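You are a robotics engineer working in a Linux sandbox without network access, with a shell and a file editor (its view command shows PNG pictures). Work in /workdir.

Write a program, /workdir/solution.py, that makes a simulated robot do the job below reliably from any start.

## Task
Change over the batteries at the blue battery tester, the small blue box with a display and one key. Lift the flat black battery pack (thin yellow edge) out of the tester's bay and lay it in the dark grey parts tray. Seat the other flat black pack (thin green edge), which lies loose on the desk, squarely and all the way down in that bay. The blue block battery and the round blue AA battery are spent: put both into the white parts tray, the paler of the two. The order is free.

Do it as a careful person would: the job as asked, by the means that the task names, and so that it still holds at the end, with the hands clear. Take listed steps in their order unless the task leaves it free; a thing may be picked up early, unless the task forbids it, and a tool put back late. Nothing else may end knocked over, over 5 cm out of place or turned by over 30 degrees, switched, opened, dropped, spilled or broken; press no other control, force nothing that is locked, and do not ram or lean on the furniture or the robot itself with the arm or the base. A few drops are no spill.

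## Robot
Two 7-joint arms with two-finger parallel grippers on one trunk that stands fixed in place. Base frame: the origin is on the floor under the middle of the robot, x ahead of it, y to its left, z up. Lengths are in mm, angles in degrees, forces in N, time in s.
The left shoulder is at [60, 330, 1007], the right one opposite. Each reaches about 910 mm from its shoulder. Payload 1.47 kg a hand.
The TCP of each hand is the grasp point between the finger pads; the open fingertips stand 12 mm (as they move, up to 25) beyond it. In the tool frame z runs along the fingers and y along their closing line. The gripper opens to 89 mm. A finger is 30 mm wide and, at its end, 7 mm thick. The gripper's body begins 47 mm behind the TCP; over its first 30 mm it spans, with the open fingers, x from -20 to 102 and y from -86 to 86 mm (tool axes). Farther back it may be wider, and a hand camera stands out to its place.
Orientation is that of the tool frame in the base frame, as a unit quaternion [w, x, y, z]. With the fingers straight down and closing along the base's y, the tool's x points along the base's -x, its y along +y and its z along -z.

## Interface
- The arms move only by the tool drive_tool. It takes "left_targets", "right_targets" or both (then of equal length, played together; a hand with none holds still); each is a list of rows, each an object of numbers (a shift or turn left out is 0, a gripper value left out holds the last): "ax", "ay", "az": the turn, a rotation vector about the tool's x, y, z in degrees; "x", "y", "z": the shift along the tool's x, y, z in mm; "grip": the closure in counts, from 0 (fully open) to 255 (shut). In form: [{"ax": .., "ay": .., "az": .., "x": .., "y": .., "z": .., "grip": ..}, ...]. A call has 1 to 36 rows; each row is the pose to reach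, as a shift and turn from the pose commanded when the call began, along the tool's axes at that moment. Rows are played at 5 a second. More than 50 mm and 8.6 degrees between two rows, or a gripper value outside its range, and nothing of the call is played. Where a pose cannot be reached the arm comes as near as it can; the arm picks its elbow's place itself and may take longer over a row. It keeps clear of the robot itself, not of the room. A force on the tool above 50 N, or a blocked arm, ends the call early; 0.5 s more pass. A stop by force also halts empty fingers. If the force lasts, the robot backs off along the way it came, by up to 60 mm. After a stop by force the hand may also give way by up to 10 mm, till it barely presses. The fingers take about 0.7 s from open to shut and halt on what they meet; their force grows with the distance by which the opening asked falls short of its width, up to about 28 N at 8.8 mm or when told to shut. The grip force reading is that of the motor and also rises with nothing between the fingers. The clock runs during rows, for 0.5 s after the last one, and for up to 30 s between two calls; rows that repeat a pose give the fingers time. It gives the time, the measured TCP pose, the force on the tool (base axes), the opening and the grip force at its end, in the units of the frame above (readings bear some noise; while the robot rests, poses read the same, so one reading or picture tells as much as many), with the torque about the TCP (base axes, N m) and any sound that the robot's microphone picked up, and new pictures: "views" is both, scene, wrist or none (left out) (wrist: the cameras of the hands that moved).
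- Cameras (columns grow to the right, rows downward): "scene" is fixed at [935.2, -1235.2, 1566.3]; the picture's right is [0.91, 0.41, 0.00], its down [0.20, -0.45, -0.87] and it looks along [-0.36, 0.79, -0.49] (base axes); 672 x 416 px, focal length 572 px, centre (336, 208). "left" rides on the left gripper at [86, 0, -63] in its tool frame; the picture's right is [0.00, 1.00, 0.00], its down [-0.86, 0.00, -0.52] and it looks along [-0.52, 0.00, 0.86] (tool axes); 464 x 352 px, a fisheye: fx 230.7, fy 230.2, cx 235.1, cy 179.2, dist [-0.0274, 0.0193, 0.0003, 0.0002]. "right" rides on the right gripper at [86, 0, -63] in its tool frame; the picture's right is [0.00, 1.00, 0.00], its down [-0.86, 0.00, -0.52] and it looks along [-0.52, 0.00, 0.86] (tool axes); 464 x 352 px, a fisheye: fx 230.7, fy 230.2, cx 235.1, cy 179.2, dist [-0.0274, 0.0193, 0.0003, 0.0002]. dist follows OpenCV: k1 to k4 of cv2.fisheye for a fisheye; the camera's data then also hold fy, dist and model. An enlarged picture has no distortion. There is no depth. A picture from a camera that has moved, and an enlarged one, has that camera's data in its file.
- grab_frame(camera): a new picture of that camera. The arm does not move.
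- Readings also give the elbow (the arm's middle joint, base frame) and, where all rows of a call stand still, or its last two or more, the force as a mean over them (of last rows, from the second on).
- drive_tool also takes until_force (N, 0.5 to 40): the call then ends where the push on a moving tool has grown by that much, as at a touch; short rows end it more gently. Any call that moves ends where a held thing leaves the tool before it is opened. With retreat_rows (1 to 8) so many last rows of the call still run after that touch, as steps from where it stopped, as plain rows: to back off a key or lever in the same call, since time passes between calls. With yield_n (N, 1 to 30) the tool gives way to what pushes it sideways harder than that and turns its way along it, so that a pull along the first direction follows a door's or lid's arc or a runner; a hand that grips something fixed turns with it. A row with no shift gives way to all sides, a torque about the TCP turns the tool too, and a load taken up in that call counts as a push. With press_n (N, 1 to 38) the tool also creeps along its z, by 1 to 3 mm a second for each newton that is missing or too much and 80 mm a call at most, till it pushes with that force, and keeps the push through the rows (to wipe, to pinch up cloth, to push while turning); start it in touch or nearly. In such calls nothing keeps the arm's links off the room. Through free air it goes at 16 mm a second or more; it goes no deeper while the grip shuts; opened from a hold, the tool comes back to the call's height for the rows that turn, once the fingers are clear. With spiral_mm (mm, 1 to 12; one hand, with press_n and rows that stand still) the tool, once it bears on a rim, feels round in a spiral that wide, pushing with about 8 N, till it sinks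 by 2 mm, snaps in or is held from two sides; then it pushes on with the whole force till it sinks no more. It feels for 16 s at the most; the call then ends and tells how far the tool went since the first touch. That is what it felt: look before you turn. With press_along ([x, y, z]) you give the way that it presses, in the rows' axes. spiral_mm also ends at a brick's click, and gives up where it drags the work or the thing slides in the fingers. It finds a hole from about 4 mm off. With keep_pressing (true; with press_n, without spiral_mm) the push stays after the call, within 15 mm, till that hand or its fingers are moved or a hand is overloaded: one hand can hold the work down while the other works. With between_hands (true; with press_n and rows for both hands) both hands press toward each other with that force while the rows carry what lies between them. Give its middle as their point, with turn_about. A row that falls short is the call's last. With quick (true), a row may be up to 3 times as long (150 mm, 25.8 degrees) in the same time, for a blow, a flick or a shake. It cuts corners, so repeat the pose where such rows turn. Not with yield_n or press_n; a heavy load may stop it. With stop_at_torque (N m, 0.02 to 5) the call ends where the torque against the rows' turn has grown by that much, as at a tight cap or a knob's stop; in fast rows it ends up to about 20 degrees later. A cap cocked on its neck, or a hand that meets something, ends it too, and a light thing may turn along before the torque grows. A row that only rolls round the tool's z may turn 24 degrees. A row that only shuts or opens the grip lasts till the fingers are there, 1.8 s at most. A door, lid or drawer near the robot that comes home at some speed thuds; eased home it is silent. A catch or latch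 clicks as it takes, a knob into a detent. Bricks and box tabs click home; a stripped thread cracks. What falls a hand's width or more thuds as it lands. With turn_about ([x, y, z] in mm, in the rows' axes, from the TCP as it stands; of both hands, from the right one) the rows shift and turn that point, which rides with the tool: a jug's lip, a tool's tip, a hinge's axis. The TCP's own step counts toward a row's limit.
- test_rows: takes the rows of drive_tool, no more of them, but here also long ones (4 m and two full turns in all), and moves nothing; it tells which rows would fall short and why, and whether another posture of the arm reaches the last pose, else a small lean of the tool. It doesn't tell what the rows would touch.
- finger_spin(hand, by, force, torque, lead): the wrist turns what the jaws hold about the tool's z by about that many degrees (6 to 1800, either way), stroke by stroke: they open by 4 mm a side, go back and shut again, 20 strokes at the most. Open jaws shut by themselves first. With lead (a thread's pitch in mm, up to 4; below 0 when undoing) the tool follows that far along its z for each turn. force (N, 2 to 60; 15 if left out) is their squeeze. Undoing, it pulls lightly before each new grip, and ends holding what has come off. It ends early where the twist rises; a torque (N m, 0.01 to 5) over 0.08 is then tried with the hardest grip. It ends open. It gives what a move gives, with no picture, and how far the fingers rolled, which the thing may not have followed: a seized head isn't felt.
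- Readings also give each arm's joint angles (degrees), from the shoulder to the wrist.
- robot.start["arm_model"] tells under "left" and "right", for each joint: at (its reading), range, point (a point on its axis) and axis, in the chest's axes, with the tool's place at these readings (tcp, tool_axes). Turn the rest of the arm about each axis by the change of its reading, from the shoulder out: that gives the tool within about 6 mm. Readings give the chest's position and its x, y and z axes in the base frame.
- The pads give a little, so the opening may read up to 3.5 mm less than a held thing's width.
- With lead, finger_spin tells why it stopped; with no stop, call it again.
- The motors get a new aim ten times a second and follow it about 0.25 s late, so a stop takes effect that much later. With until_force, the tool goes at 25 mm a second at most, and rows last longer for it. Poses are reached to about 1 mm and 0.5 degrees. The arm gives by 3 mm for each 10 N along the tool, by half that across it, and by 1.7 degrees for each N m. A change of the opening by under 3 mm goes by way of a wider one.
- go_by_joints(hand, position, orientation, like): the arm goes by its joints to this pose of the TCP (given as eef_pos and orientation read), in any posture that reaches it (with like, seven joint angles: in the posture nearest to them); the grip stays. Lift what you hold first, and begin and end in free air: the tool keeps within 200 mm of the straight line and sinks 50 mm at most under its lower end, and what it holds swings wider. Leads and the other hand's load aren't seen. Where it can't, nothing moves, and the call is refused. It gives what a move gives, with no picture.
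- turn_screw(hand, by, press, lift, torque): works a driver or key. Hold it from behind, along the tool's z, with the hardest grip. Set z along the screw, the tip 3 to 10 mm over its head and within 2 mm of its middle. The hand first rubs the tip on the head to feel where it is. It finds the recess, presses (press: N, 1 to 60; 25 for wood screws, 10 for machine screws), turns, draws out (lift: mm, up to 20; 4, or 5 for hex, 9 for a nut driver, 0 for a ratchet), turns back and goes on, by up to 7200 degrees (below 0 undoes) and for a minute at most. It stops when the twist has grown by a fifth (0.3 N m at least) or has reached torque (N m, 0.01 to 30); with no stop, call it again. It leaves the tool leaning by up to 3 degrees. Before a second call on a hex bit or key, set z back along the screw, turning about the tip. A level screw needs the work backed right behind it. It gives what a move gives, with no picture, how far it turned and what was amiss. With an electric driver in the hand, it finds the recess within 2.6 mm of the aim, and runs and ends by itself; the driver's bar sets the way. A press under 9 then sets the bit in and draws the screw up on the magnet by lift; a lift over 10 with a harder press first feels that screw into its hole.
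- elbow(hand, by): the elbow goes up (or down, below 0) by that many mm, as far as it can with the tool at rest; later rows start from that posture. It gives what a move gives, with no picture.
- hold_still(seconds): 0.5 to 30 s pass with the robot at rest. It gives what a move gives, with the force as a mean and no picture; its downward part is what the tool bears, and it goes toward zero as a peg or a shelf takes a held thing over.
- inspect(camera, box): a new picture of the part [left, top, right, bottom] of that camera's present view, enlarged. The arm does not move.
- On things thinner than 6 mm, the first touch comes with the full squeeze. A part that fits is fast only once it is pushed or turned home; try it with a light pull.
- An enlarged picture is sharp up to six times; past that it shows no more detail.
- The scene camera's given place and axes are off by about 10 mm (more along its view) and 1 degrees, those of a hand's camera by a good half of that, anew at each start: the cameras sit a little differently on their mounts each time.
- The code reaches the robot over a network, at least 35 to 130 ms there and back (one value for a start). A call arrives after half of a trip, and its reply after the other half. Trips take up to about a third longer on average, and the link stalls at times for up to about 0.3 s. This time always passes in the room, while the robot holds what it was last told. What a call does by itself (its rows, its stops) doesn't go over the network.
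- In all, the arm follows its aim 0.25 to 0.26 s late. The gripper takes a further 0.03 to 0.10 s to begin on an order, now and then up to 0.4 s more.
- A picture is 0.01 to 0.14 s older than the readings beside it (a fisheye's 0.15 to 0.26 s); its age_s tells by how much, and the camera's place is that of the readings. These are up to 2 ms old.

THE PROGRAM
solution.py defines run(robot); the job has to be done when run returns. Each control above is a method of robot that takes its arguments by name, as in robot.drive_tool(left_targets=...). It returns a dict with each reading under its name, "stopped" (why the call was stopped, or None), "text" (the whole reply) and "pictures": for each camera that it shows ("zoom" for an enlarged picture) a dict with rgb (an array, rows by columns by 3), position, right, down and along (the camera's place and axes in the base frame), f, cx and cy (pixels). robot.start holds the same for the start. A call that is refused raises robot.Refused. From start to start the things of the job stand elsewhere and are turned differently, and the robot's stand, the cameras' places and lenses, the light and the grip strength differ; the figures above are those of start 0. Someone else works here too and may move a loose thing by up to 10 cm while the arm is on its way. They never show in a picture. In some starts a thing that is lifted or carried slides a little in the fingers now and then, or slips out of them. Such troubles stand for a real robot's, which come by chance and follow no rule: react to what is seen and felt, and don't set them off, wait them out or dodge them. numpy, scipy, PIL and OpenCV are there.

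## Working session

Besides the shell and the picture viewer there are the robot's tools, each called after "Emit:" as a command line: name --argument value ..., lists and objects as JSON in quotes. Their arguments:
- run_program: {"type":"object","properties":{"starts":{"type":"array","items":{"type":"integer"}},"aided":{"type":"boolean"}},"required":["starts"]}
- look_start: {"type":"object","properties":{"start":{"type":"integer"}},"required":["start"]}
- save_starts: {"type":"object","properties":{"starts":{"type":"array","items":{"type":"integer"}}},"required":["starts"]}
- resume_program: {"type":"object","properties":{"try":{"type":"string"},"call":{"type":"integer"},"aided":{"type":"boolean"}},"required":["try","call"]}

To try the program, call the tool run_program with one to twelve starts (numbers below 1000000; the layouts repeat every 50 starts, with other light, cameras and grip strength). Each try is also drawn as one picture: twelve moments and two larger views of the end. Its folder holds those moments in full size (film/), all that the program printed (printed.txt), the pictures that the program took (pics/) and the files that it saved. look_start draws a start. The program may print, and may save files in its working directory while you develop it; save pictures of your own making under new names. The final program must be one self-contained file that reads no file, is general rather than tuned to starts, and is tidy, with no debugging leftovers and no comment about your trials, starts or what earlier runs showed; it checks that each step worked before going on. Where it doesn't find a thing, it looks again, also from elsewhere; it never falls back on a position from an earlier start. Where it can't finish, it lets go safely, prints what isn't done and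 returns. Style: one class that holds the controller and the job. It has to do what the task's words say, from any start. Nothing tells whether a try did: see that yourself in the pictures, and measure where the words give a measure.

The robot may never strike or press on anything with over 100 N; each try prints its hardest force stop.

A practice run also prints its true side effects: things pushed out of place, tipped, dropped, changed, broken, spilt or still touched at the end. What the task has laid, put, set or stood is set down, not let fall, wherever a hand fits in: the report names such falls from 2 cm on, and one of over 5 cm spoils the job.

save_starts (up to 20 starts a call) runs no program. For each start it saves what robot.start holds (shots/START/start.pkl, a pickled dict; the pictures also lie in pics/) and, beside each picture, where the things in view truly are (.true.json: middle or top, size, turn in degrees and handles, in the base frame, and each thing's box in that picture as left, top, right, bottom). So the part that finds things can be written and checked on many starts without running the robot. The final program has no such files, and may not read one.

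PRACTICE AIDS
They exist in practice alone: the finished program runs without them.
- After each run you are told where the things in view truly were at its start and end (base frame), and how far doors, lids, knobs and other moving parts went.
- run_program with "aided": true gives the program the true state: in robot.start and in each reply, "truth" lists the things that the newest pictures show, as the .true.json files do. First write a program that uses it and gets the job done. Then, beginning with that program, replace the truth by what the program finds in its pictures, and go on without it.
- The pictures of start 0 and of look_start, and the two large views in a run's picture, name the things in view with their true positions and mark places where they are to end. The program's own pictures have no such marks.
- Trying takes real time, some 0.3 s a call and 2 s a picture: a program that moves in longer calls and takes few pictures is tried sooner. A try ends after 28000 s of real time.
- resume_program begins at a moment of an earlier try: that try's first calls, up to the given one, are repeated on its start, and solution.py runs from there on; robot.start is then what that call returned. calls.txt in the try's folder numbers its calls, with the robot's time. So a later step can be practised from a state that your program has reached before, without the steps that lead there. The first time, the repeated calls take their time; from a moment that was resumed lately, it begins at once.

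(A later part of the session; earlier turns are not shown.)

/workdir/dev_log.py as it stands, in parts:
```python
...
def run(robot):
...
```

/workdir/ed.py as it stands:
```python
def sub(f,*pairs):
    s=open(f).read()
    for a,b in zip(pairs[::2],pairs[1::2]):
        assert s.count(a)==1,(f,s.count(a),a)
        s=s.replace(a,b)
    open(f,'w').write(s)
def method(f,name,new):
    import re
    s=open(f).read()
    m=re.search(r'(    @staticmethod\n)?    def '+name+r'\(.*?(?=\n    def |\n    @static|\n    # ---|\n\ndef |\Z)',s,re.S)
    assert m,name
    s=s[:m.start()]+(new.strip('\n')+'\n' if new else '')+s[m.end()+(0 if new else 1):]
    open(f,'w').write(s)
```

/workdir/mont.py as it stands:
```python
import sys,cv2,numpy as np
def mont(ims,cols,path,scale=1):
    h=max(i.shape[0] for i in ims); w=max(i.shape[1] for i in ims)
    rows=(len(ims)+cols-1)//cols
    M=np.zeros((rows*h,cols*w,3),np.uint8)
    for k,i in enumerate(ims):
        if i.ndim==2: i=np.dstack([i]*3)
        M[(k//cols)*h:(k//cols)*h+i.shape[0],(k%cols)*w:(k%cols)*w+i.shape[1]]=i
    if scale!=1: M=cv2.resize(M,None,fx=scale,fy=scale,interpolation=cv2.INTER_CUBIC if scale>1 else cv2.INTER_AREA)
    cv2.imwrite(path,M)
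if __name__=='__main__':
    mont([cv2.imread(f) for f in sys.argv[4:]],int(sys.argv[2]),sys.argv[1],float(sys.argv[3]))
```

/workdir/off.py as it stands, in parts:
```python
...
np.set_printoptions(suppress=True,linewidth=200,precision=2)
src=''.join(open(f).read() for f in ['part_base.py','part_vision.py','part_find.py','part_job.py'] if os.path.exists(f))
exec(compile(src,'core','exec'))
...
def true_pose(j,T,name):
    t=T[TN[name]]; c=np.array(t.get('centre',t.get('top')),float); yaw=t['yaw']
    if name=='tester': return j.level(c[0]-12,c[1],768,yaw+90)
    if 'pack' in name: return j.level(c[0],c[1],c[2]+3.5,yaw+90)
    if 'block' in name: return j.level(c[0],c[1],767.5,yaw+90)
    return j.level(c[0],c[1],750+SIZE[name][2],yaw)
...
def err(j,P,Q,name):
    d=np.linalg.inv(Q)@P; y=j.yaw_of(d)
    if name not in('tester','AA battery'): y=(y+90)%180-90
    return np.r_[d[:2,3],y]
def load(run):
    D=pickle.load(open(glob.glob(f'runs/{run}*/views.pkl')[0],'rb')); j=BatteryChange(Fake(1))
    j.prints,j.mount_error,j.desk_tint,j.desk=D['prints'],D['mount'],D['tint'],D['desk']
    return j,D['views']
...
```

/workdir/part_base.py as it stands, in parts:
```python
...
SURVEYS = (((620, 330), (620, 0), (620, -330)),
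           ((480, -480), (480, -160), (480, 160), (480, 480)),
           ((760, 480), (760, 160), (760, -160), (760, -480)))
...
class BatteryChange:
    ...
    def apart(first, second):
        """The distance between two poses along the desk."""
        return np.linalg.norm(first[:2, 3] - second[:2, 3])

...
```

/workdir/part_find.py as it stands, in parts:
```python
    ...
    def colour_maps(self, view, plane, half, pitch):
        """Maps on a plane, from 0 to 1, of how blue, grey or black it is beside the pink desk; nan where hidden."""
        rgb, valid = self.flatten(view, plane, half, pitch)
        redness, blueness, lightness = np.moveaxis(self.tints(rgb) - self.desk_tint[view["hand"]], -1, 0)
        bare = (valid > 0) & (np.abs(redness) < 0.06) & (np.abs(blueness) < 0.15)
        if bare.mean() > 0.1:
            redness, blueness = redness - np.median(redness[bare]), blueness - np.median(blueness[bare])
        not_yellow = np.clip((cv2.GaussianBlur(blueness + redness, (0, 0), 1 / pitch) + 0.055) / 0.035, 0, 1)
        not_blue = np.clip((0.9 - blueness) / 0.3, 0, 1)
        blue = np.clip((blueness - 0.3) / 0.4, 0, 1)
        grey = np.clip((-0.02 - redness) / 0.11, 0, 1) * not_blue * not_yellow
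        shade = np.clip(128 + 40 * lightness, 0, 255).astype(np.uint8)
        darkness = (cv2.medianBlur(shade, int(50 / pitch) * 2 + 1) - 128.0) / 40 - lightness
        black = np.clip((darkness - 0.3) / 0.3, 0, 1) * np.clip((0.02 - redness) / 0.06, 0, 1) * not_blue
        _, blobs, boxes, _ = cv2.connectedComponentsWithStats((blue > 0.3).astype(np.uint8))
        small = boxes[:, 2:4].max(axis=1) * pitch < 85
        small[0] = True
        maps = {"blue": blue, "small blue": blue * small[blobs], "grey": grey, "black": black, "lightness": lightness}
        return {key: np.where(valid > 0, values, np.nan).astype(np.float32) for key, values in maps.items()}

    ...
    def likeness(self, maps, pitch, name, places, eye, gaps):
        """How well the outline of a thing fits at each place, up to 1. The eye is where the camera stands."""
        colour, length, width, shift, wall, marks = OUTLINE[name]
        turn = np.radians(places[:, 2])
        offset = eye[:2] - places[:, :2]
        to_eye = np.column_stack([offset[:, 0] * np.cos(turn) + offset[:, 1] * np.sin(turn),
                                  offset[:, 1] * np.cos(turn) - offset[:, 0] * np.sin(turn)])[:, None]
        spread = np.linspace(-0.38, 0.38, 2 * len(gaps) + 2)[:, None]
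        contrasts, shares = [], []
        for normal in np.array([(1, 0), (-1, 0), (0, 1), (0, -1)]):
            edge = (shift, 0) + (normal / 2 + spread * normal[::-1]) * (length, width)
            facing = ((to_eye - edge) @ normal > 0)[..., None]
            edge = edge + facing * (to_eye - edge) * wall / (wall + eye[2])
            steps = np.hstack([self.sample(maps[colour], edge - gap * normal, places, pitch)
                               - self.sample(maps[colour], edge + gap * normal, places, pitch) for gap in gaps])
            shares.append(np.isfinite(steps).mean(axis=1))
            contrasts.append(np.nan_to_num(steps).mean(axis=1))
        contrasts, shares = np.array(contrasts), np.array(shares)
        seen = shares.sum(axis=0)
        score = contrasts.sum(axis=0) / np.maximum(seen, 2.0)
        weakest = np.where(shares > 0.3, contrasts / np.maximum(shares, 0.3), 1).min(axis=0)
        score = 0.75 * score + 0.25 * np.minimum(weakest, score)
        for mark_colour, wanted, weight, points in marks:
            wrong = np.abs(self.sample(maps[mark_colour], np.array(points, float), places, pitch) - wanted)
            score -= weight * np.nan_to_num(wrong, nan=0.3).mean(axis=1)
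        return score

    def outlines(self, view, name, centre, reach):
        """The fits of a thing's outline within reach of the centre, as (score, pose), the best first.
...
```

```bash
cd /workdir && cat > t10.py <<'EOF'
from off import *
import glob
# pack outline regression: face-down close views, and survey views
res=[]
for r,name,ks in (('014_start207','yellow pack',[105,106,107,108,110,111,112,113,153,154,155,156,159,160,176,177,182,183]),('014_start212','green pack',[95,96,97,98])):
    j,V=load(r); o=[]
    for k in ks:
        v=V[k]; P=true_pose(j,v['truth'],name)
        f=j.outlines(v,name,P[:2,3]+(8,-6),20)
        o.append('none' if not f else f'{f[0][0]:.2f}:'+','.join(f'{e:.0f}' for e in err(j,f[0][1],P,name)))
    print(r,' '.join(o))
for r in sorted(glob.glob('runs/01[234]_*')):
    j,V=load(r[5:]); c=[]
    for k,s in zip((16,17,18),SURVEYS[0]):
        P=true_pose(j,V[18]['truth'],'green pack'); Y=true_pose(j,V[18]['truth'],'yellow pack')
        c+=[(sc,j.apart(p,P)<8) for sc,p in j.outlines(V[k],'green pack',s,240) if j.apart(p,Y)>20]
    print(r[-3:],'true %.2f false %.2f (%d)'%(max([s for s,t in c if t],default=0),max([s for s,t in c if not t],default=0),sum(not t for s,t in c)),end=' | ')
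EOF
python3 t10.py; cp part_find.py v/part_find_014.py
cat > e4.py <<'EOF'
from ed import *
sub('part_find.py','black = np.clip((darkness - 0.3) / 0.3, 0, 1) * ','black = np.maximum(darkness - 0.2, 0) / 0.4 * ',
'contrasts.append(np.nan_to_num(steps).mean(axis=1))','contrasts.append(np.nan_to_num(steps).clip(-1, 1).mean(axis=1))',
'np.array(points, float), places, pitch) - wanted)','np.array(points, float), places, pitch).clip(0, 1) - wanted)')
EOF
python3 e4.py; echo; echo NEW; python3 t10.py
```

```text
014_start207 0.50:-9,26,70 0.44:0,13,-7 0.37:-2,20,62 none none none 0.39:-0,5,1 0.42:-0,4,0 0.46:-8,23,60 0.41:-10,24,57 0.43:-9,24,75 0.36:0,4,-1 0.36:0,14,1 0.45:0,3,0 0.42:-0,4,0 0.42:-3,17,61 0.44:-7,21,64 0.40:-0,3,0
014_start212 0.95:-0,-1,1 1.00:-0,-1,-1 0.97:-0,-1,1 0.84:0,-2,-1
t51 true 0.87 false 0.00 (0) | t88 true 0.83 false 0.00 (0) | t91 true 0.80 false 0.57 (1) | t96 true 0.84 false 0.00 (0) | 105 true 0.84 false 0.00 (0) | 115 true 0.62 false 0.63 (1) | 138 true 0.83 false 0.00 (0) | 141 true 0.66 false 0.66 (2) | 148 true 0.87 false 0.00 (0) | 153 true 0.86 false 0.00 (0) | 158 true 0.81 false 0.00 (0) | 167 true 0.00 false 0.70 (1) | 201 true 0.89 false 0.57 (1) | 207 true 0.89 false 0.00 (0) | 212 true 0.74 false 0.58 (1) | 224 true 0.71 false 0.63 (1) | 
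NEW
014_start207 0.61:-8,26,74 0.54:-8,25,75 0.75:0,0,1 0.52:-1,1,1 0.53:-1,0,2 0.58:-0,-0,1 0.49:-1,2,0 0.58:-0,0,-0 0.64:-8,25,74 0.56:-7,22,60 0.44:0,2,0 0.50:-0,3,-1 0.51:-0,2,0 0.54:0,1,0 0.53:-0,3,-0 0.75:-0,-0,1 0.56:-7,22,73 0.58:-0,0,0
014_start212 1.00:-0,-1,0 1.00:0,-1,0 1.00:-0,-1,0 0.88:0,-1,-0
t51 true 0.93 false 0.00 (0) | t88 true 0.89 false 0.00 (0) | t91 true 0.88 false 0.69 (3) | t96 true 0.96 false 0.00 (0) | 105 true 0.95 false 0.74 (2) | 115 true 0.74 false 0.61 (2) | 138 true 0.92 false 0.00 (0) | 141 true 0.79 false 0.65 (4) | 148 true 0.93 false 0.57 (1) | 153 true 0.94 false 0.00 (0) | 158 true 0.97 false 0.00 (0) | 167 true 0.00 false 0.66 (4) | 201 true 0.94 false 0.60 (4) | 207 true 0.91 false 0.00 (0) | 212 true 0.87 false 0.64 (2) | 224 true 0.86 false 0.72 (1) | 
```

```bash
cd /workdir && cat > e4.py <<'EOF'
from ed import *
sub('part_find.py','''        shade = np.clip(128 + 40 * lightness, 0, 255).astype(np.uint8)
        darkness = (cv2.medianBlur(shade, int(50 / pitch) * 2 + 1) - 128.0) / 40 - lightness
''','''        darkness = np.percentile(lightness, 75) - lightness
''')
EOF
python3 e4.py; python3 t10.py; echo; sed -i 's|darkness - 0.2, 0) / 0.4 |darkness - 0.2, 0) / 0.3 |' part_find.py; python3 t10.py
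```

```text
014_start207 0.66:-9,23,77 0.66:-0,1,0 0.81:0,-0,1 0.69:-1,1,1 0.87:-1,-0,1 0.85:-1,-1,0 0.64:-1,1,0 0.67:-0,0,0 0.69:-9,23,76 0.60:-6,24,76 0.73:0,-2,0 0.71:-1,1,2 0.65:-8,22,74 0.64:0,4,-1 0.68:-0,1,0 0.83:-0,-0,1 0.68:-0,1,-0 0.70:-0,-0,0
014_start212 1.00:0,-0,-4 1.00:0,-1,0 1.00:-0,-0,-1 0.98:0,-1,-0
t51 true 0.97 false 0.71 (7) | t88 true 0.97 false 0.60 (5) | t91 true 0.97 false 0.83 (7) | t96 true 0.97 false 0.56 (5) | 105 true 0.90 false 0.79 (4) | 115 true 0.71 false 0.80 (5) | 138 true 0.98 false 0.59 (6) | 141 true 0.82 false 0.85 (9) | 148 true 0.98 false 0.88 (6) | 153 true 0.97 false 0.78 (8) | 158 true 0.96 false 0.68 (6) | 167 true 0.79 false 0.83 (8) | 201 true 0.98 false 0.69 (9) | 207 true 0.94 false 0.70 (9) | 212 true 0.91 false 0.75 (8) | 224 true 0.88 false 0.85 (5) | 
014_start207 0.72:0,13,-6 0.69:-0,2,0 0.89:0,-0,0 0.74:-1,0,1 0.93:-0,0,1 0.92:-1,-1,0 0.71:-8,22,76 0.71:-0,0,-0 0.75:-9,23,77 0.69:-7,22,77 0.65:-0,15,2 0.76:-1,1,2 0.72:-8,22,74 0.67:0,4,-0 0.71:-0,1,0 0.84:-0,-0,1 0.73:0,1,1 0.74:-0,-0,0
014_start212 0.95:0,-1,4 1.00:0,-1,-0 1.00:-0,-0,-1 1.00:0,-1,-0
t51 true 0.98 false 0.82 (11) | t88 true 1.00 false 0.64 (8) | t91 true 0.98 false 0.86 (9) | t96 true 0.98 false 0.62 (9) | 105 true 0.91 false 0.81 (8) | 115 true 0.77 false 0.84 (7) | 138 true 0.99 false 0.61 (6) | 141 true 0.90 false 0.90 (11) | 148 true 0.99 false 0.90 (12) | 153 true 0.99 false 0.78 (8) | 158 true 0.96 false 0.71 (7) | 167 true 0.83 false 0.90 (8) | 201 true 0.99 false 0.69 (11) | 207 true 0.99 false 0.77 (10) | 212 true 0.94 false 0.83 (11) | 224 true 0.90 false 0.68 (6) | 
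```

```bash
cd /workdir && cat > t11.py <<'EOF'
import subprocess,sys
base=open('part_find.py').read()
for gain,w in ((0.6,0.25),(0.6,0.5),(0.45,0.5),(0.8,0.5)):
    s=base.replace('darkness - 0.2, 0) / 0.3 ',f'darkness - 0.2, 0) / {gain} ').replace('score = 0.75 * score + 0.25 * np.minimum',f'score = {1-w} * score + {w} * np.minimum')
    open('part_find.py','w').write(s); print('\n==',gain,w,flush=True); subprocess.run(['python3','t10.py'])
open('part_find.py','w').write(base)
EOF
python3 t11.py | sed -e 's/true //g' -e 's/false //g'
```

```text
== 0.6 0.25
014_start207 0.55:-8,26,76 0.54:-0,3,-0 0.71:0,-0,1 0.57:-1,1,1 0.72:-1,0,2 0.75:-0,-0,0 0.54:-1,1,0 0.57:-0,0,0 0.61:-9,23,77 0.54:-8,23,80 0.66:0,-2,1 0.57:-0,1,1 0.55:-0,3,-0 0.57:0,4,-0 0.52:-0,3,-0 0.74:-0,-0,1 0.53:-0,2,0 0.58:-0,0,0
014_start212 0.96:0,-1,4 1.00:0,-1,0 1.00:-0,-1,1 0.94:0,-1,0
t51 0.88 0.56 (5) | t88 0.92 0.54 (2) | t91 0.91 0.73 (5) | t96 0.94 0.50 (1) | 105 0.89 0.79 (4) | 115 0.61 0.76 (2) | 138 0.92 0.00 (0) | 141 0.83 0.78 (7) | 148 0.90 0.83 (3) | 153 0.92 0.74 (5) | 158 0.88 0.57 (3) | 167 0.69 0.80 (5) | 201 0.89 0.56 (4) | 207 0.89 0.63 (4) | 212 0.79 0.64 (8) | 224 0.81 0.83 (3) | 
== 0.6 0.5
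014_start207 0.47:-7,24,65 0.43:-0,5,-0 0.66:0,-0,0 0.47:-1,-0,1 0.68:-1,-0,1 0.63:-0,-1,1 0.42:-1,1,0 0.47:-0,0,0 0.48:-9,23,75 0.44:-0,4,-0 0.59:0,-2,-0 0.46:-0,0,1 0.48:-0,14,-3 0.42:0,4,-0 0.46:-7,23,61 0.70:-0,-0,1 0.43:0,1,2 0.48:-0,-0,0
014_start212 0.94:0,-1,5 1.00:0,-1,0 1.00:-0,-1,1 0.92:0,-1,0
t51 0.84 0.54 (2) | t88 0.89 0.55 (1) | t91 0.90 0.71 (3) | t96 0.93 0.00 (0) | 105 0.88 0.75 (1) | 115 0.59 0.76 (2) | 138 0.91 0.00 (0) | 141 0.84 0.81 (4) | 148 0.88 0.62 (3) | 153 0.89 0.52 (3) | 158 0.87 0.57 (1) | 167 0.61 0.81 (3) | 201 0.86 0.56 (1) | 207 0.86 0.58 (3) | 212 0.77 0.59 (5) | 224 0.79 0.74 (1) | 
== 0.45 0.5
014_start207 0.55:0,13,-7 0.50:-0,5,-1 0.66:0,-0,1 0.57:-1,-0,1 0.81:-1,-0,1 0.77:-0,-1,0 0.53:-0,14,-1 0.55:-0,-0,0 0.55:3,13,-13 0.50:-0,5,-1 0.66:0,-2,-0 0.55:-0,-0,1 0.58:-0,14,-3 0.47:0,4,-1 0.53:-0,1,0 0.75:-0,-0,1 0.54:-0,0,2 0.58:-0,-0,0
014_start212 0.94:0,-1,4 1.00:0,-1,0 1.00:-0,-0,-1 0.96:0,-1,0
t51 0.94 0.64 (6) | t88 0.94 0.57 (2) | t91 0.92 0.77 (3) | t96 0.96 0.00 (0) | 105 0.88 0.75 (2) | 115 0.65 0.79 (4) | 138 0.96 0.00 (0) | 141 0.89 0.83 (7) | 148 0.95 0.64 (3) | 153 0.93 0.74 (5) | 158 0.96 0.63 (3) | 167 0.72 0.88 (3) | 201 0.94 0.66 (3) | 207 0.93 0.62 (5) | 212 0.86 0.68 (7) | 224 0.85 0.84 (4) | 
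== 0.8 0.5
014_start207 0.39:-8,25,70 none 0.55:0,-0,0 none 0.50:-0,-0,1 0.47:-0,-1,0 none none 0.39:-8,24,71 none 0.44:0,-2,-1 none 0.35:0,14,1 none none 0.60:-0,-0,1 none none
014_start212 0.93:0,-1,4 0.97:0,-1,1 0.98:-0,-1,1 0.85:0,-2,0
t51 0.72 0.54 (1) | t88 0.81 0.00 (0) | t91 0.77 0.66 (3) | t96 0.87 0.00 (0) | 105 0.85 0.73 (1) | 115 0.00 0.72 (2) | 138 0.77 0.00 (0) | 141 0.72 0.76 (3) | 148 0.78 0.76 (2) | 153 0.81 0.60 (1) | 158 0.76 0.52 (1) | 167 0.00 0.78 (3) | 201 0.75 0.51 (1) | 207 0.76 0.58 (1) | 212 0.59 0.53 (1) | 224 0.67 0.74 (1) | 
```

```bash
cd /workdir && cat > t11.py <<'EOF'
import subprocess,sys
base=open('part_find.py').read()
for gain,off,sig in ((0.4,0.2,25),(0.4,0.1,25),(0.4,0.15,60)):
    s=base.replace('darkness - 0.2, 0) / 0.3 ',f'darkness - {off}, 0) / {gain} ').replace('''        darkness = np.percentile(lightness, 75) - lightness
''',f'''        shade = np.clip(128 + 40 * lightness, 0, 255).astype(np.uint8)
        darkness = cv2.blur((cv2.medianBlur(shade, int(50 / pitch) * 2 + 1) - 128.0) / 40, (int({sig}*2 / pitch),) * 2) - lightness
''')
    open('part_find.py','w').write(s); print('\n==',gain,off,sig,flush=True); subprocess.run(['python3','t10.py'])
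open('part_find.py','w').write(base)
EOF
python3 t11.py | sed -e 's/true //g' -e 's/false //g'
```

```text
== 0.4 0.2 25
014_start207 0.64:-8,26,75 0.57:-7,23,61 0.76:0,0,1 0.56:-1,1,1 0.45:13,15,78 0.60:-0,-0,1 0.54:-7,22,75 0.59:-0,0,-0 0.67:-8,25,75 0.59:-6,24,75 0.54:-9,24,75 0.53:-0,3,-1 0.59:-8,22,74 0.56:0,1,0 0.56:-7,23,62 0.77:-0,-0,1 0.60:-7,23,75 0.60:-0,0,0
014_start212 1.00:-0,-1,1 1.00:0,-1,0 1.00:-0,-1,0 0.87:0,-1,-0
t51 0.94 0.50 (1) | t88 0.89 0.00 (0) | t91 0.91 0.71 (5) | t96 0.96 0.00 (0) | 105 0.95 0.73 (2) | 115 0.65 0.75 (2) | 138 0.92 0.00 (0) | 141 0.69 0.66 (6) | 148 0.92 0.66 (2) | 153 0.95 0.00 (0) | 158 0.94 0.55 (1) | 167 0.00 0.66 (4) | 201 0.94 0.59 (6) | 207 0.91 0.67 (2) | 212 0.71 0.52 (1) | 224 0.86 0.76 (1) | 
== 0.4 0.1 25
014_start207 0.66:-8,26,75 0.61:-0,15,-1 0.79:0,0,1 0.63:-1,1,1 0.50:-7,21,76 0.69:-0,-0,1 0.60:-8,23,76 0.64:-0,0,-0 0.69:-8,25,75 0.62:-0,15,-1 0.60:-10,24,76 0.62:-1,1,2 0.63:-8,22,74 0.56:0,1,0 0.56:-6,24,74 0.80:-0,-0,1 0.63:-7,23,76 0.65:-0,-0,0
014_start212 1.00:0,-1,1 1.00:0,-1,0 1.00:-0,-1,-1 0.92:0,-1,-0
t51 0.97 0.63 (1) | t88 0.95 0.52 (1) | t91 0.94 0.72 (4) | t96 0.97 0.00 (0) | 105 0.90 0.70 (2) | 115 0.74 0.62 (1) | 138 0.97 0.00 (0) | 141 0.83 0.74 (7) | 148 0.97 0.73 (2) | 153 0.96 0.52 (4) | 158 0.97 0.57 (5) | 167 0.00 0.67 (6) | 201 0.98 0.60 (6) | 207 0.93 0.74 (1) | 212 0.85 0.63 (4) | 224 0.90 0.73 (2) | 
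== 0.4 0.15 60
014_start207 0.68:-9,23,77 0.66:-0,15,-1 0.81:0,-0,1 0.62:-7,22,76 0.54:-7,21,76 0.72:-0,-0,1 0.63:-1,15,0 0.67:-0,0,0 0.72:-9,23,77 0.67:-0,15,-1 0.60:-9,24,75 0.60:-7,22,76 0.68:-0,14,-0 0.60:0,1,0 0.59:-6,24,75 0.82:-0,-0,1 0.65:0,14,-1 0.67:-0,14,-1
014_start212 1.00:0,-1,0 1.00:0,-1,0 1.00:-0,-1,0 0.90:0,-1,-0
t51 0.95 0.58 (5) | t88 0.93 0.52 (1) | t91 0.92 0.75 (6) | t96 0.97 0.00 (0) | 105 0.89 0.79 (3) | 115 0.66 0.75 (2) | 138 0.96 0.00 (0) | 141 0.69 0.78 (7) | 148 0.94 0.80 (2) | 153 0.95 0.56 (4) | 158 0.96 0.62 (5) | 167 0.00 0.71 (5) | 201 0.96 0.61 (5) | 207 0.93 0.66 (5) | 212 0.71 0.66 (4) | 224 0.89 0.76 (3) | 
```

```bash
cd /workdir && ls && cat mk.sh && cat part_base.py
```

```text
cal.pkl
cal_test.py
dev_collect.py
dev_drop.py
dev_log.py
dev_shift.py
dev_x.py
e1.py
e2.py
e3.py
e4.py
ed.py
lg.sh
lib0.py
mk.sh
mont.py
off.py
part_base.py
part_find.py
part_job.py
part_vision.py
pics
runs
shots
show.py
show2.py
solution.py
start0
sv.py
t.py
t10.py
t11.py
t2.py
t3.py
t4.py
t5.py
t6.py
t7.py
t8.py
t9.py
v
cat part_base.py part_vision.py part_find.py part_job.py $1 > solution.py
"""Battery change-over at the cell tester (lengths in mm, angles in degrees, poses 4 x 4)."""
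import cv2
import numpy as np
from scipy.optimize import least_squares
from scipy.spatial.transform import Rotation

# The robot.
SIDE = {"left": 1, "right": -1}
UPPER_ARM, FOREARM, WRIST_OFFSET, HAND_LENGTH = 297.7, 351.2, 76.0, 247.0
WRIST_NEAREST, WRIST_FARTHEST = 230.0, 637.0    # from the shoulder, with the elbow neither folded nor straight
FULL_OPENING = 89.0
ROW_KEYS = ("x", "y", "z", "ax", "ay", "az")
CAMERA_MOUNT = np.array([[0, -0.856, -0.517, 86], [1, 0, 0, 0], [0, -0.517, 0.856, -63], [0, 0, 0, 1]])

# The things. Each has its origin in the middle of its top; the fingers close best along its y.
SIZE = {"tester": (88, 84, 18), "grey tray": (110, 80, 16), "white tray": (110, 80, 16),
        "yellow pack": (35, 53, 7), "green pack": (35, 53, 7), "block battery": (48, 26, 17.5),
        "AA battery": (50, 14.3, 14.3)}
BAY_X, BAY_DEPTH = 12.0, 4.0        # the bay lies this far from the tester's middle, away from display and key
KEY, KEY_SIZE = (-25, -24, 3), (20, 20, 3)
STRIPE_X = 16.0                     # a pack's coloured stripe runs along its edge on this side
TRAY_WALL, TRAY_FLOOR = 5.0, 1.0

# The job: where each thing goes, how far from a tray's middle it may lie, and how deep it is gripped.
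GOAL = {"block battery": "white tray", "AA battery": "white tray", "yellow pack": "grey tray", "green pack": "tester"}
SLOTS = {"block battery": (-19, 19), "AA battery": (-23, 23, -28, 28), "yellow pack": (0,)}
GRIP_DEPTH = {"block battery": 14.0, "AA battery": 12.8, "yellow pack": 4.0, "green pack": 4.0}
PLAY = 8.0              # the fingers stand this much wider than what they take or leave
HOVER = 50.0            # height of the last look before a grip
CARRY_HEIGHT = 32.0     # things travel just above the trays and the tester
FREE_HEIGHT = 120.0     # from here up the arm may swing by its joints

# Looking. The desk's height is only guessed for the first pictures and then measured.
DESK_GUESS = 750.0
CALIBRATION_SPOTS = ((680, 140), (620, 40), (720, 240))
CALIBRATION_VIEWS = (((0, 0, 0), 230, 0, 18), ((0, 100, 0), 220, 0, 15), ((-20, 0, 0), 210, 70, 30),
                     ((0, 0, 0), 280, 0, 38), ((-20, 0, 0), 210, -70, 30), ((0, -100, 0), 220, 0, 15),
                     ((-70, 0, 0), 220, 0, 0))      # aim beside the spot, distance, yaw, lean
SURVEYS = (((620, 330), (620, 0), (620, -330)),
           ((480, -480), (480, -160), (480, 160), (480, 480)),
           ((760, 480), (760, 160), (760, -160), (760, -480)))

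# What a thing looks like from above: the colour, length, width and middle (x) of its outline, the height of the
# walls that add to it, and marks (colour, how much of it, weight, points).
TRAY_OUTLINE = ("grey", 110, 80, 0, 16, [("blue", 0, 0.5, [(x, y) for x in (-45, 0, 45) for y in (-32, 32)])])
PACK_OUTLINE = ("black", 35, 53, 0, 7, [("black", 1, 0.3, [(x, y) for x in (-8, 0, 8) for y in (-16, 0, 16)])])
OUTLINE = {
    "tester": ("blue", 88, 84, 0, 15, [("blue", 0, 0.5, [(x, y) for x in (-1, 12, 25) for y in (-20, 0, 20)]),
                                       ("blue", 1, 0.3, [(-10, -20), (-10, 0), (-10, 20), (-26, -8), (32.5, 0)])]),
    "grey tray": TRAY_OUTLINE, "white tray": TRAY_OUTLINE, "yellow pack": PACK_OUTLINE, "green pack": PACK_OUTLINE,
    "block battery": ("small blue", 44.5, 26, 0, 17.5, [("small blue", 1, 0.5, [(0, 0), (12, 0), (-12, 0)])]),
    "AA battery": ("small blue", 39, 14.3, 5, 0, [("grey", 1, 0.15, [(-20, 0), (-20, 3), (-20, -3)])])}
SHADE = {"grey tray": (-1.5, -0.04), "white tray": (-0.04, 1.0)}    # lightness beside the desk's
PRINT = {"tester": "panel", "yellow pack": "label", "green pack": "label"}
PATCH = 11              # half the side of a matched patch, in cells


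class BatteryChange:
    """Finds the things with the hand cameras and does the job; a step that fails raises RuntimeError."""

    def __init__(self, robot):
        self.robot = robot
        self.troubles = (RuntimeError, robot.Refused)
        self.readings = robot.start
        self.at_rest = False
        self.aim = {hand: self.tool(hand) for hand in SIDE}
        self.aim_readings = dict.fromkeys(SIDE, 1)
        self.desk = DESK_GUESS
        self.mount_error, self.desk_tint = {}, {}
        self.prints, self.things = {}, {}
        self.holding = {"left": None, "right": None}    # name, its pose in the tool's frame, width between the pads
        self.failed_grips = []                          # name, width between the pads
        self.seat_in_tester = self.pose((BAY_X, 0, SIZE["green pack"][2] - BAY_DEPTH))

    # ---------------------------------------------------------------- geometry

    @staticmethod
    def pose(position=(0, 0, 0), turn=None):
        """A pose from a position and a rotation vector."""
        pose = np.eye(4)
        pose[:3, 3] = position
        if turn is not None:
            pose[:3, :3] = cv2.Rodrigues(np.radians(turn))[0]
        return pose

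    @staticmethod
    def apply(pose, points):
        return np.asarray(points, float) @ pose[:3, :3].T + pose[:3, 3]

    @staticmethod
    def turn_of(pose):
        return Rotation.from_matrix(pose[:3, :3]).as_rotvec(degrees=True)

    @staticmethod
    def yaw_of(pose):
        return np.degrees(np.arctan2(pose[1, 0], pose[0, 0]))

    @staticmethod
    def tilt_of(pose):
        return np.degrees(np.arccos(np.clip(pose[2, 2], -1, 1)))

    @staticmethod
    def wrap(angle):
        return (angle + 180) % 360 - 180

    @staticmethod
    def apart(first, second):
        """The distance between two poses along the desk."""
        return np.linalg.norm(first[:2, 3] - second[:2, 3])

    def alike(self, first, second, distance, angle):
        step = np.linalg.inv(first) @ second
        return np.linalg.norm(step[:3, 3]) < distance and np.linalg.norm(self.turn_of(step)) < angle

    def outside(self, pose, size, points):
        """How far the points lie outside a thing's outline; below 0 within it."""
        beyond = np.abs(self.apply(np.linalg.inv(pose), points)[..., :2]) - np.array(size[:2]) / 2
        return np.linalg.norm(np.maximum(beyond, 0), axis=-1) + np.minimum(beyond.max(axis=-1), 0)

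    def level(self, x, y, z, yaw=0.0):
        return self.pose((x, y, z), (0, 0, yaw))

    def raised(self, pose, by):
        return self.pose((0, 0, by)) @ pose

    def downward(self, yaw, lean):
        """The tool pointing down, its camera on the side given by yaw, the fingers leaning that way."""
        return self.pose(turn=(0, 0, yaw)) @ self.pose(turn=(180, 0, 0)) @ self.pose(turn=(0, lean, 0))

    def line(self, start, end, stride):
        """Poses along a straight line, the end included."""
        shift, turn = end[:3, 3] - start[:3, 3], self.turn_of(np.linalg.inv(start) @ end)
        count = int(max(1, np.ceil(np.linalg.norm(shift) / stride), np.ceil(np.linalg.norm(turn) / 7)))
        return [self.pose(shift * k / count) @ start @ self.pose(turn=turn * k / count) for k in range(1, count + 1)]

    # ---------------------------------------------------------------- what the arms can do

    @staticmethod
    def fingertip(opening):
        """How far the fingertips stand beyond the TCP; they swing on links 55 mm long."""
        return np.sqrt(55.0 ** 2 - (opening / 2 - 9.0) ** 2) - 30.0

    def shoulder(self, hand):
        return np.array(self.robot.start["chest position"]) + self.robot.start["arm_model"][hand]["point"][0]

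    def bearing(self, hand, pose):
        dx, dy = pose[:2, 3] - self.shoulder(hand)[:2]
        return np.degrees(np.arctan2(dy, dx))

    def twist(self, hand, tool):
        """The tool's yaw relative to the arm's direction; the last joint ends near +-175."""
        return self.wrap(self.yaw_of(tool) - self.bearing(hand, tool))

    def wrist(self, hand, tool):
        """Where the wrist is, seen from the shoulder, with the tool at this pose."""
        along = tool[:3, 2]
        flange = tool[:3, 3] - HAND_LENGTH * along - self.shoulder(hand)
        across = flange - (flange @ along) * along
        return flange - WRIST_OFFSET * across / np.linalg.norm(across)

    def posture(self, hand, tool):
        """Rough joint angles for this pose with the elbow up."""
        wrist = self.wrist(hand, tool)
        span = np.clip(np.linalg.norm(wrist), 100, WRIST_FARTHEST)
        rise = np.degrees(np.arcsin(np.clip(wrist[2] / span, -1, 1)))
        upper = np.degrees(np.arccos((span ** 2 + UPPER_ARM ** 2 - FOREARM ** 2) / (2 * span * UPPER_ARM)))
        bend = np.degrees(np.arccos((span ** 2 - UPPER_ARM ** 2 - FOREARM ** 2) / (2 * UPPER_ARM * FOREARM)))
        outward = np.degrees(np.arcsin(tool[:2, 2] @ wrist[:2] / np.linalg.norm(wrist[:2])))
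        second, fourth = 80 - rise - upper, bend + 23
        sign = np.sign(self.robot.start["arm_model"][hand]["axis"][0][2])
        return [float(angle) for angle in (sign * self.bearing(hand, tool), second, 0, fourth, 0,
                                           180 - second - fourth - outward, -sign * self.twist(hand, tool))]

    def strain(self, hand, tool):
        """How awkward this pose is for the arm; inf near the end of its reach or of a joint."""
        span, twist = np.linalg.norm(self.wrist(hand, tool)), abs(self.twist(hand, tool))
        if not WRIST_NEAREST < span < WRIST_FARTHEST or twist > 155:
            return np.inf
        bend = self.posture(hand, tool)[5]
        if bend < 22:
            return np.inf
        return max(span - 610, 0) / 15 + max(330 - span, 0) / 50 + max(40 - bend, 0) / 10 + (twist / 130) ** 2

    def within_reach(self, hand, tool):
        """The pose, drawn in toward the shoulder as far as the arm needs."""
        wrist = self.wrist(hand, tool)
        excess = max(np.linalg.norm(wrist) - WRIST_FARTHEST + 15, 0)
        return self.pose((*(-excess * wrist[:2] / np.linalg.norm(wrist[:2])), 0)) @ tool

    def route(self, hand, start, end):
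        """Poses from one tool pose to another within the arm's range, turning on the way or at a stop; or None."""
        turn = self.twist(hand, end) + self.bearing(hand, end) - self.twist(hand, start) - self.bearing(hand, start)
        shift = end[:3, 3] - start[:3, 3]
        tilt = self.turn_of((self.pose(turn=(0, 0, turn)) @ start).T @ end)

        def at(gone, turned):
            pose = self.pose(turn=(0, 0, turn * turned)) @ start @ self.pose(turn=tilt * turned)
            pose[:3, 3] = start[:3, 3] + shift * gone
            return pose

        for stops in ([], [(1, 0)], [(0, 1)], [(0.5, 0), (0.5, 1)]):
            corners, poses = np.array([(0, 0), *stops, (1, 1)], float), []
            for first, second in zip(corners, corners[1:]):
                gone, turned = second - first
                count = 1 + int(max(gone * np.linalg.norm(shift) / 25, turned * (abs(turn) + np.linalg.norm(tilt)) / 7))
                poses += [at(*share) for share in np.linspace(first, second, count + 1)[1:]]
            if all(self.strain(hand, pose) < np.inf for pose in poses[1:]):
                return poses
        return None

    # ---------------------------------------------------------------- moving

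    def tool(self, hand):
        w, x, y, z = self.readings[hand + "_orientation"]
        return self.pose(self.readings[hand + "_eef_pos"], Rotation.from_quat([x, y, z, w]).as_rotvec(degrees=True))

    def opening(self, hand):
        return self.readings[hand + "_gripper_width"]

    def note_aim(self, hand, asked):
        """Rows start from the commanded pose, which the arm misses a little; it is averaged over the last moves."""
        tool = self.tool(hand)
        if asked is None or not self.alike(asked, tool, 2.5, 1.5):
            self.aim[hand], self.aim_readings[hand] = tool, 1
        else:
            count = self.aim_readings[hand] = min(self.aim_readings[hand] + 1, 5)
            miss = np.linalg.inv(asked) @ tool
            self.aim[hand] = asked @ self.pose(miss[:3, 3] / count, self.turn_of(miss) / count)

    def drive(self, hand, poses, opening=None, **options):
        """Plays the poses as rows; returns why the robot stopped early, or None."""
        self.at_rest = False
        grip = {} if opening is None else {"grip": float(np.clip(255 * (1 - opening / FULL_OPENING), 0, 255))}
        for first in range(0, len(poses), 24):
            some = poses[first:first + 24]
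            steps = [np.linalg.inv(self.aim[hand]) @ pose for pose in some]
            rows = [dict(zip(ROW_KEYS, np.r_[step[:3, 3], self.turn_of(step)].tolist()), **grip) for step in steps]
            self.readings = self.robot.drive_tool(**{hand + "_targets": rows}, **options)
            if self.readings["stopped"]:
                self.note_aim(hand, None)
                return self.readings["stopped"]
            if not all(np.allclose(step, np.eye(4)) for step in steps):
                self.note_aim(hand, some[-1])
        return None

    def travel(self, hand, poses, opening=None):
        """Plays the poses and checks that the tool has come to the last one."""
        stopped = self.drive(hand, poses + poses[-1:], opening)
        if stopped or not self.alike(self.tool(hand), poses[-1], 4, 3):
            raise RuntimeError(stopped or f"the {hand} arm fell short")

    def move(self, hand, target, opening=None, stride=30.0):
        self.travel(hand, self.line(self.aim[hand], target, stride), opening)

    def set_fingers(self, hand, opening):
        self.drive(hand, [self.aim[hand]] * 5, opening)

    def lower(self, hand, drop, slowly=12.0, force=2.0):
        """Sinks by so much, slowly over the last part, till the tool touches; tells whether it did."""
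        start, brisk = self.aim[hand], max(drop - slowly, 0)
        depths = np.r_[np.arange(5, brisk, 5), np.arange(max(brisk, 1), drop, 1), drop]
        return self.drive(hand, [self.raised(start, -depth) for depth in depths], until_force=force) is not None

    def rise(self, hand):
        """Lifts the empty hand clear of all things and opens it."""
        tool = self.tool(hand)
        height = tool[2, 3] - self.desk
        if height < 60:
            self.drive(hand, self.line(tool, self.raised(tool, 65 - height), 15))
        if height < FREE_HEIGHT - 30 or self.opening(hand) < FULL_OPENING - 5:
            free = self.within_reach(hand, self.raised(tool, max(FREE_HEIGHT - height, 0)))
            self.drive(hand, self.line(self.tool(hand), free, 25) + [free], FULL_OPENING)

    def swing(self, hand, target):
        """Takes the empty hand to a pose in free air by the arm's joints."""
        self.rise(hand)
        x, y, z, w = Rotation.from_matrix(target[:3, :3]).as_quat()
        self.at_rest = False
        self.readings = self.robot.go_by_joints(
            hand=hand, position=target[:3, 3].tolist(), orientation=[float(v) for v in (w, x, y, z)],
            like=self.posture(hand, target))
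        self.aim_readings[hand] = 1
        self.note_aim(hand, target)
        if self.readings["stopped"]:
            raise RuntimeError(self.readings["stopped"])

    def park(self, hand):
        rest = self.pose((400, 530 * SIDE[hand], self.desk + 280)) @ self.downward(30 * SIDE[hand], 0)
        if not self.alike(self.tool(hand), rest, 20, 10):
            self.swing(hand, rest)

    def reach_out(self, hand, target):
        """Swings one hand to a pose, the other being out of its way; if need be by way of its own resting place."""
        self.park("left" if hand == "right" else "right")
        try:
            self.swing(hand, target)
        except self.robot.Refused:
            self.park(hand)
            self.swing(hand, target)

    # ---------------------------------------------------------------- pictures

    def viewpoint(self, centre, distance, yaw, lean):
        """The tool pose from which the centre is seen in the clear part of the picture, above the fingers."""
        tool = self.downward(yaw, lean)
        seen = self.apply(tool @ CAMERA_MOUNT, distance * np.array([0, -0.17, 0.985]))
        return self.pose(np.asarray(centre) - seen) @ tool

    def go_over(self, centre, distance, skew=0.0, hands=SIDE):
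        """Brings the best placed hand's camera over a place, as nearly straight above as it can; returns the hand."""
        options = []
        for hand in hands:
            for lean in range(0, 55, 3):
                tool = self.viewpoint(centre, distance, self.bearing(hand, self.pose(centre)) + skew, lean)
                near = self.within_reach(hand, tool)
                cost = self.strain(hand, near) + abs(lean - 21) / 10 + self.apart(near, tool) / 10
                options.append((cost + self.apart(self.tool(hand), near) / 600, hand, near))
        _, hand, tool = min(options, key=lambda option: option[0])
        if not self.alike(self.tool(hand), tool, 15, 5):
            self.reach_out(hand, tool)
        return hand

    def look(self, hand, centre, radius):
        """An enlarged picture of this part of the desk, taken at rest."""
        if not self.at_rest:
            self.readings, self.at_rest = self.robot.hold_still(seconds=0.7), True
        lens, mount_error = self.robot.start["pictures"][hand], self.mount_error.get(hand, np.eye(4))
        x, y, z = self.apply(np.linalg.inv(self.tool(hand) @ CAMERA_MOUNT @ mount_error), centre)
        off_axis = np.hypot(x, y) + 1e-6
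        middle = np.array([lens["cx"], lens["cy"]]) + lens["f"] * np.arctan2(off_axis, z) * np.array([x, y]) / off_axis
        half = np.clip(lens["f"] * np.arctan(radius / np.linalg.norm([x, y, z])), 35, 170)
        middle = np.clip(middle, half, np.array(lens["rgb"].shape[1::-1]) - half)
        box = [int(round(v)) for v in (*(middle - half), *(middle + half))]
        picture = self.robot.inspect(camera=hand, box=box)["pictures"]["zoom"]
        given = np.eye(4)
        given[:3] = np.column_stack([picture[key] for key in ("right", "down", "along", "position")])
        return {"hand": hand, "rgb": picture["rgb"], "f": picture["f"], "given": given, "camera": given @ mount_error,
                "centre": np.array([picture["cx"], picture["cy"]]), "tool": self.tool(hand),
                "opening": self.opening(hand), "holding": self.holding[hand]}
```

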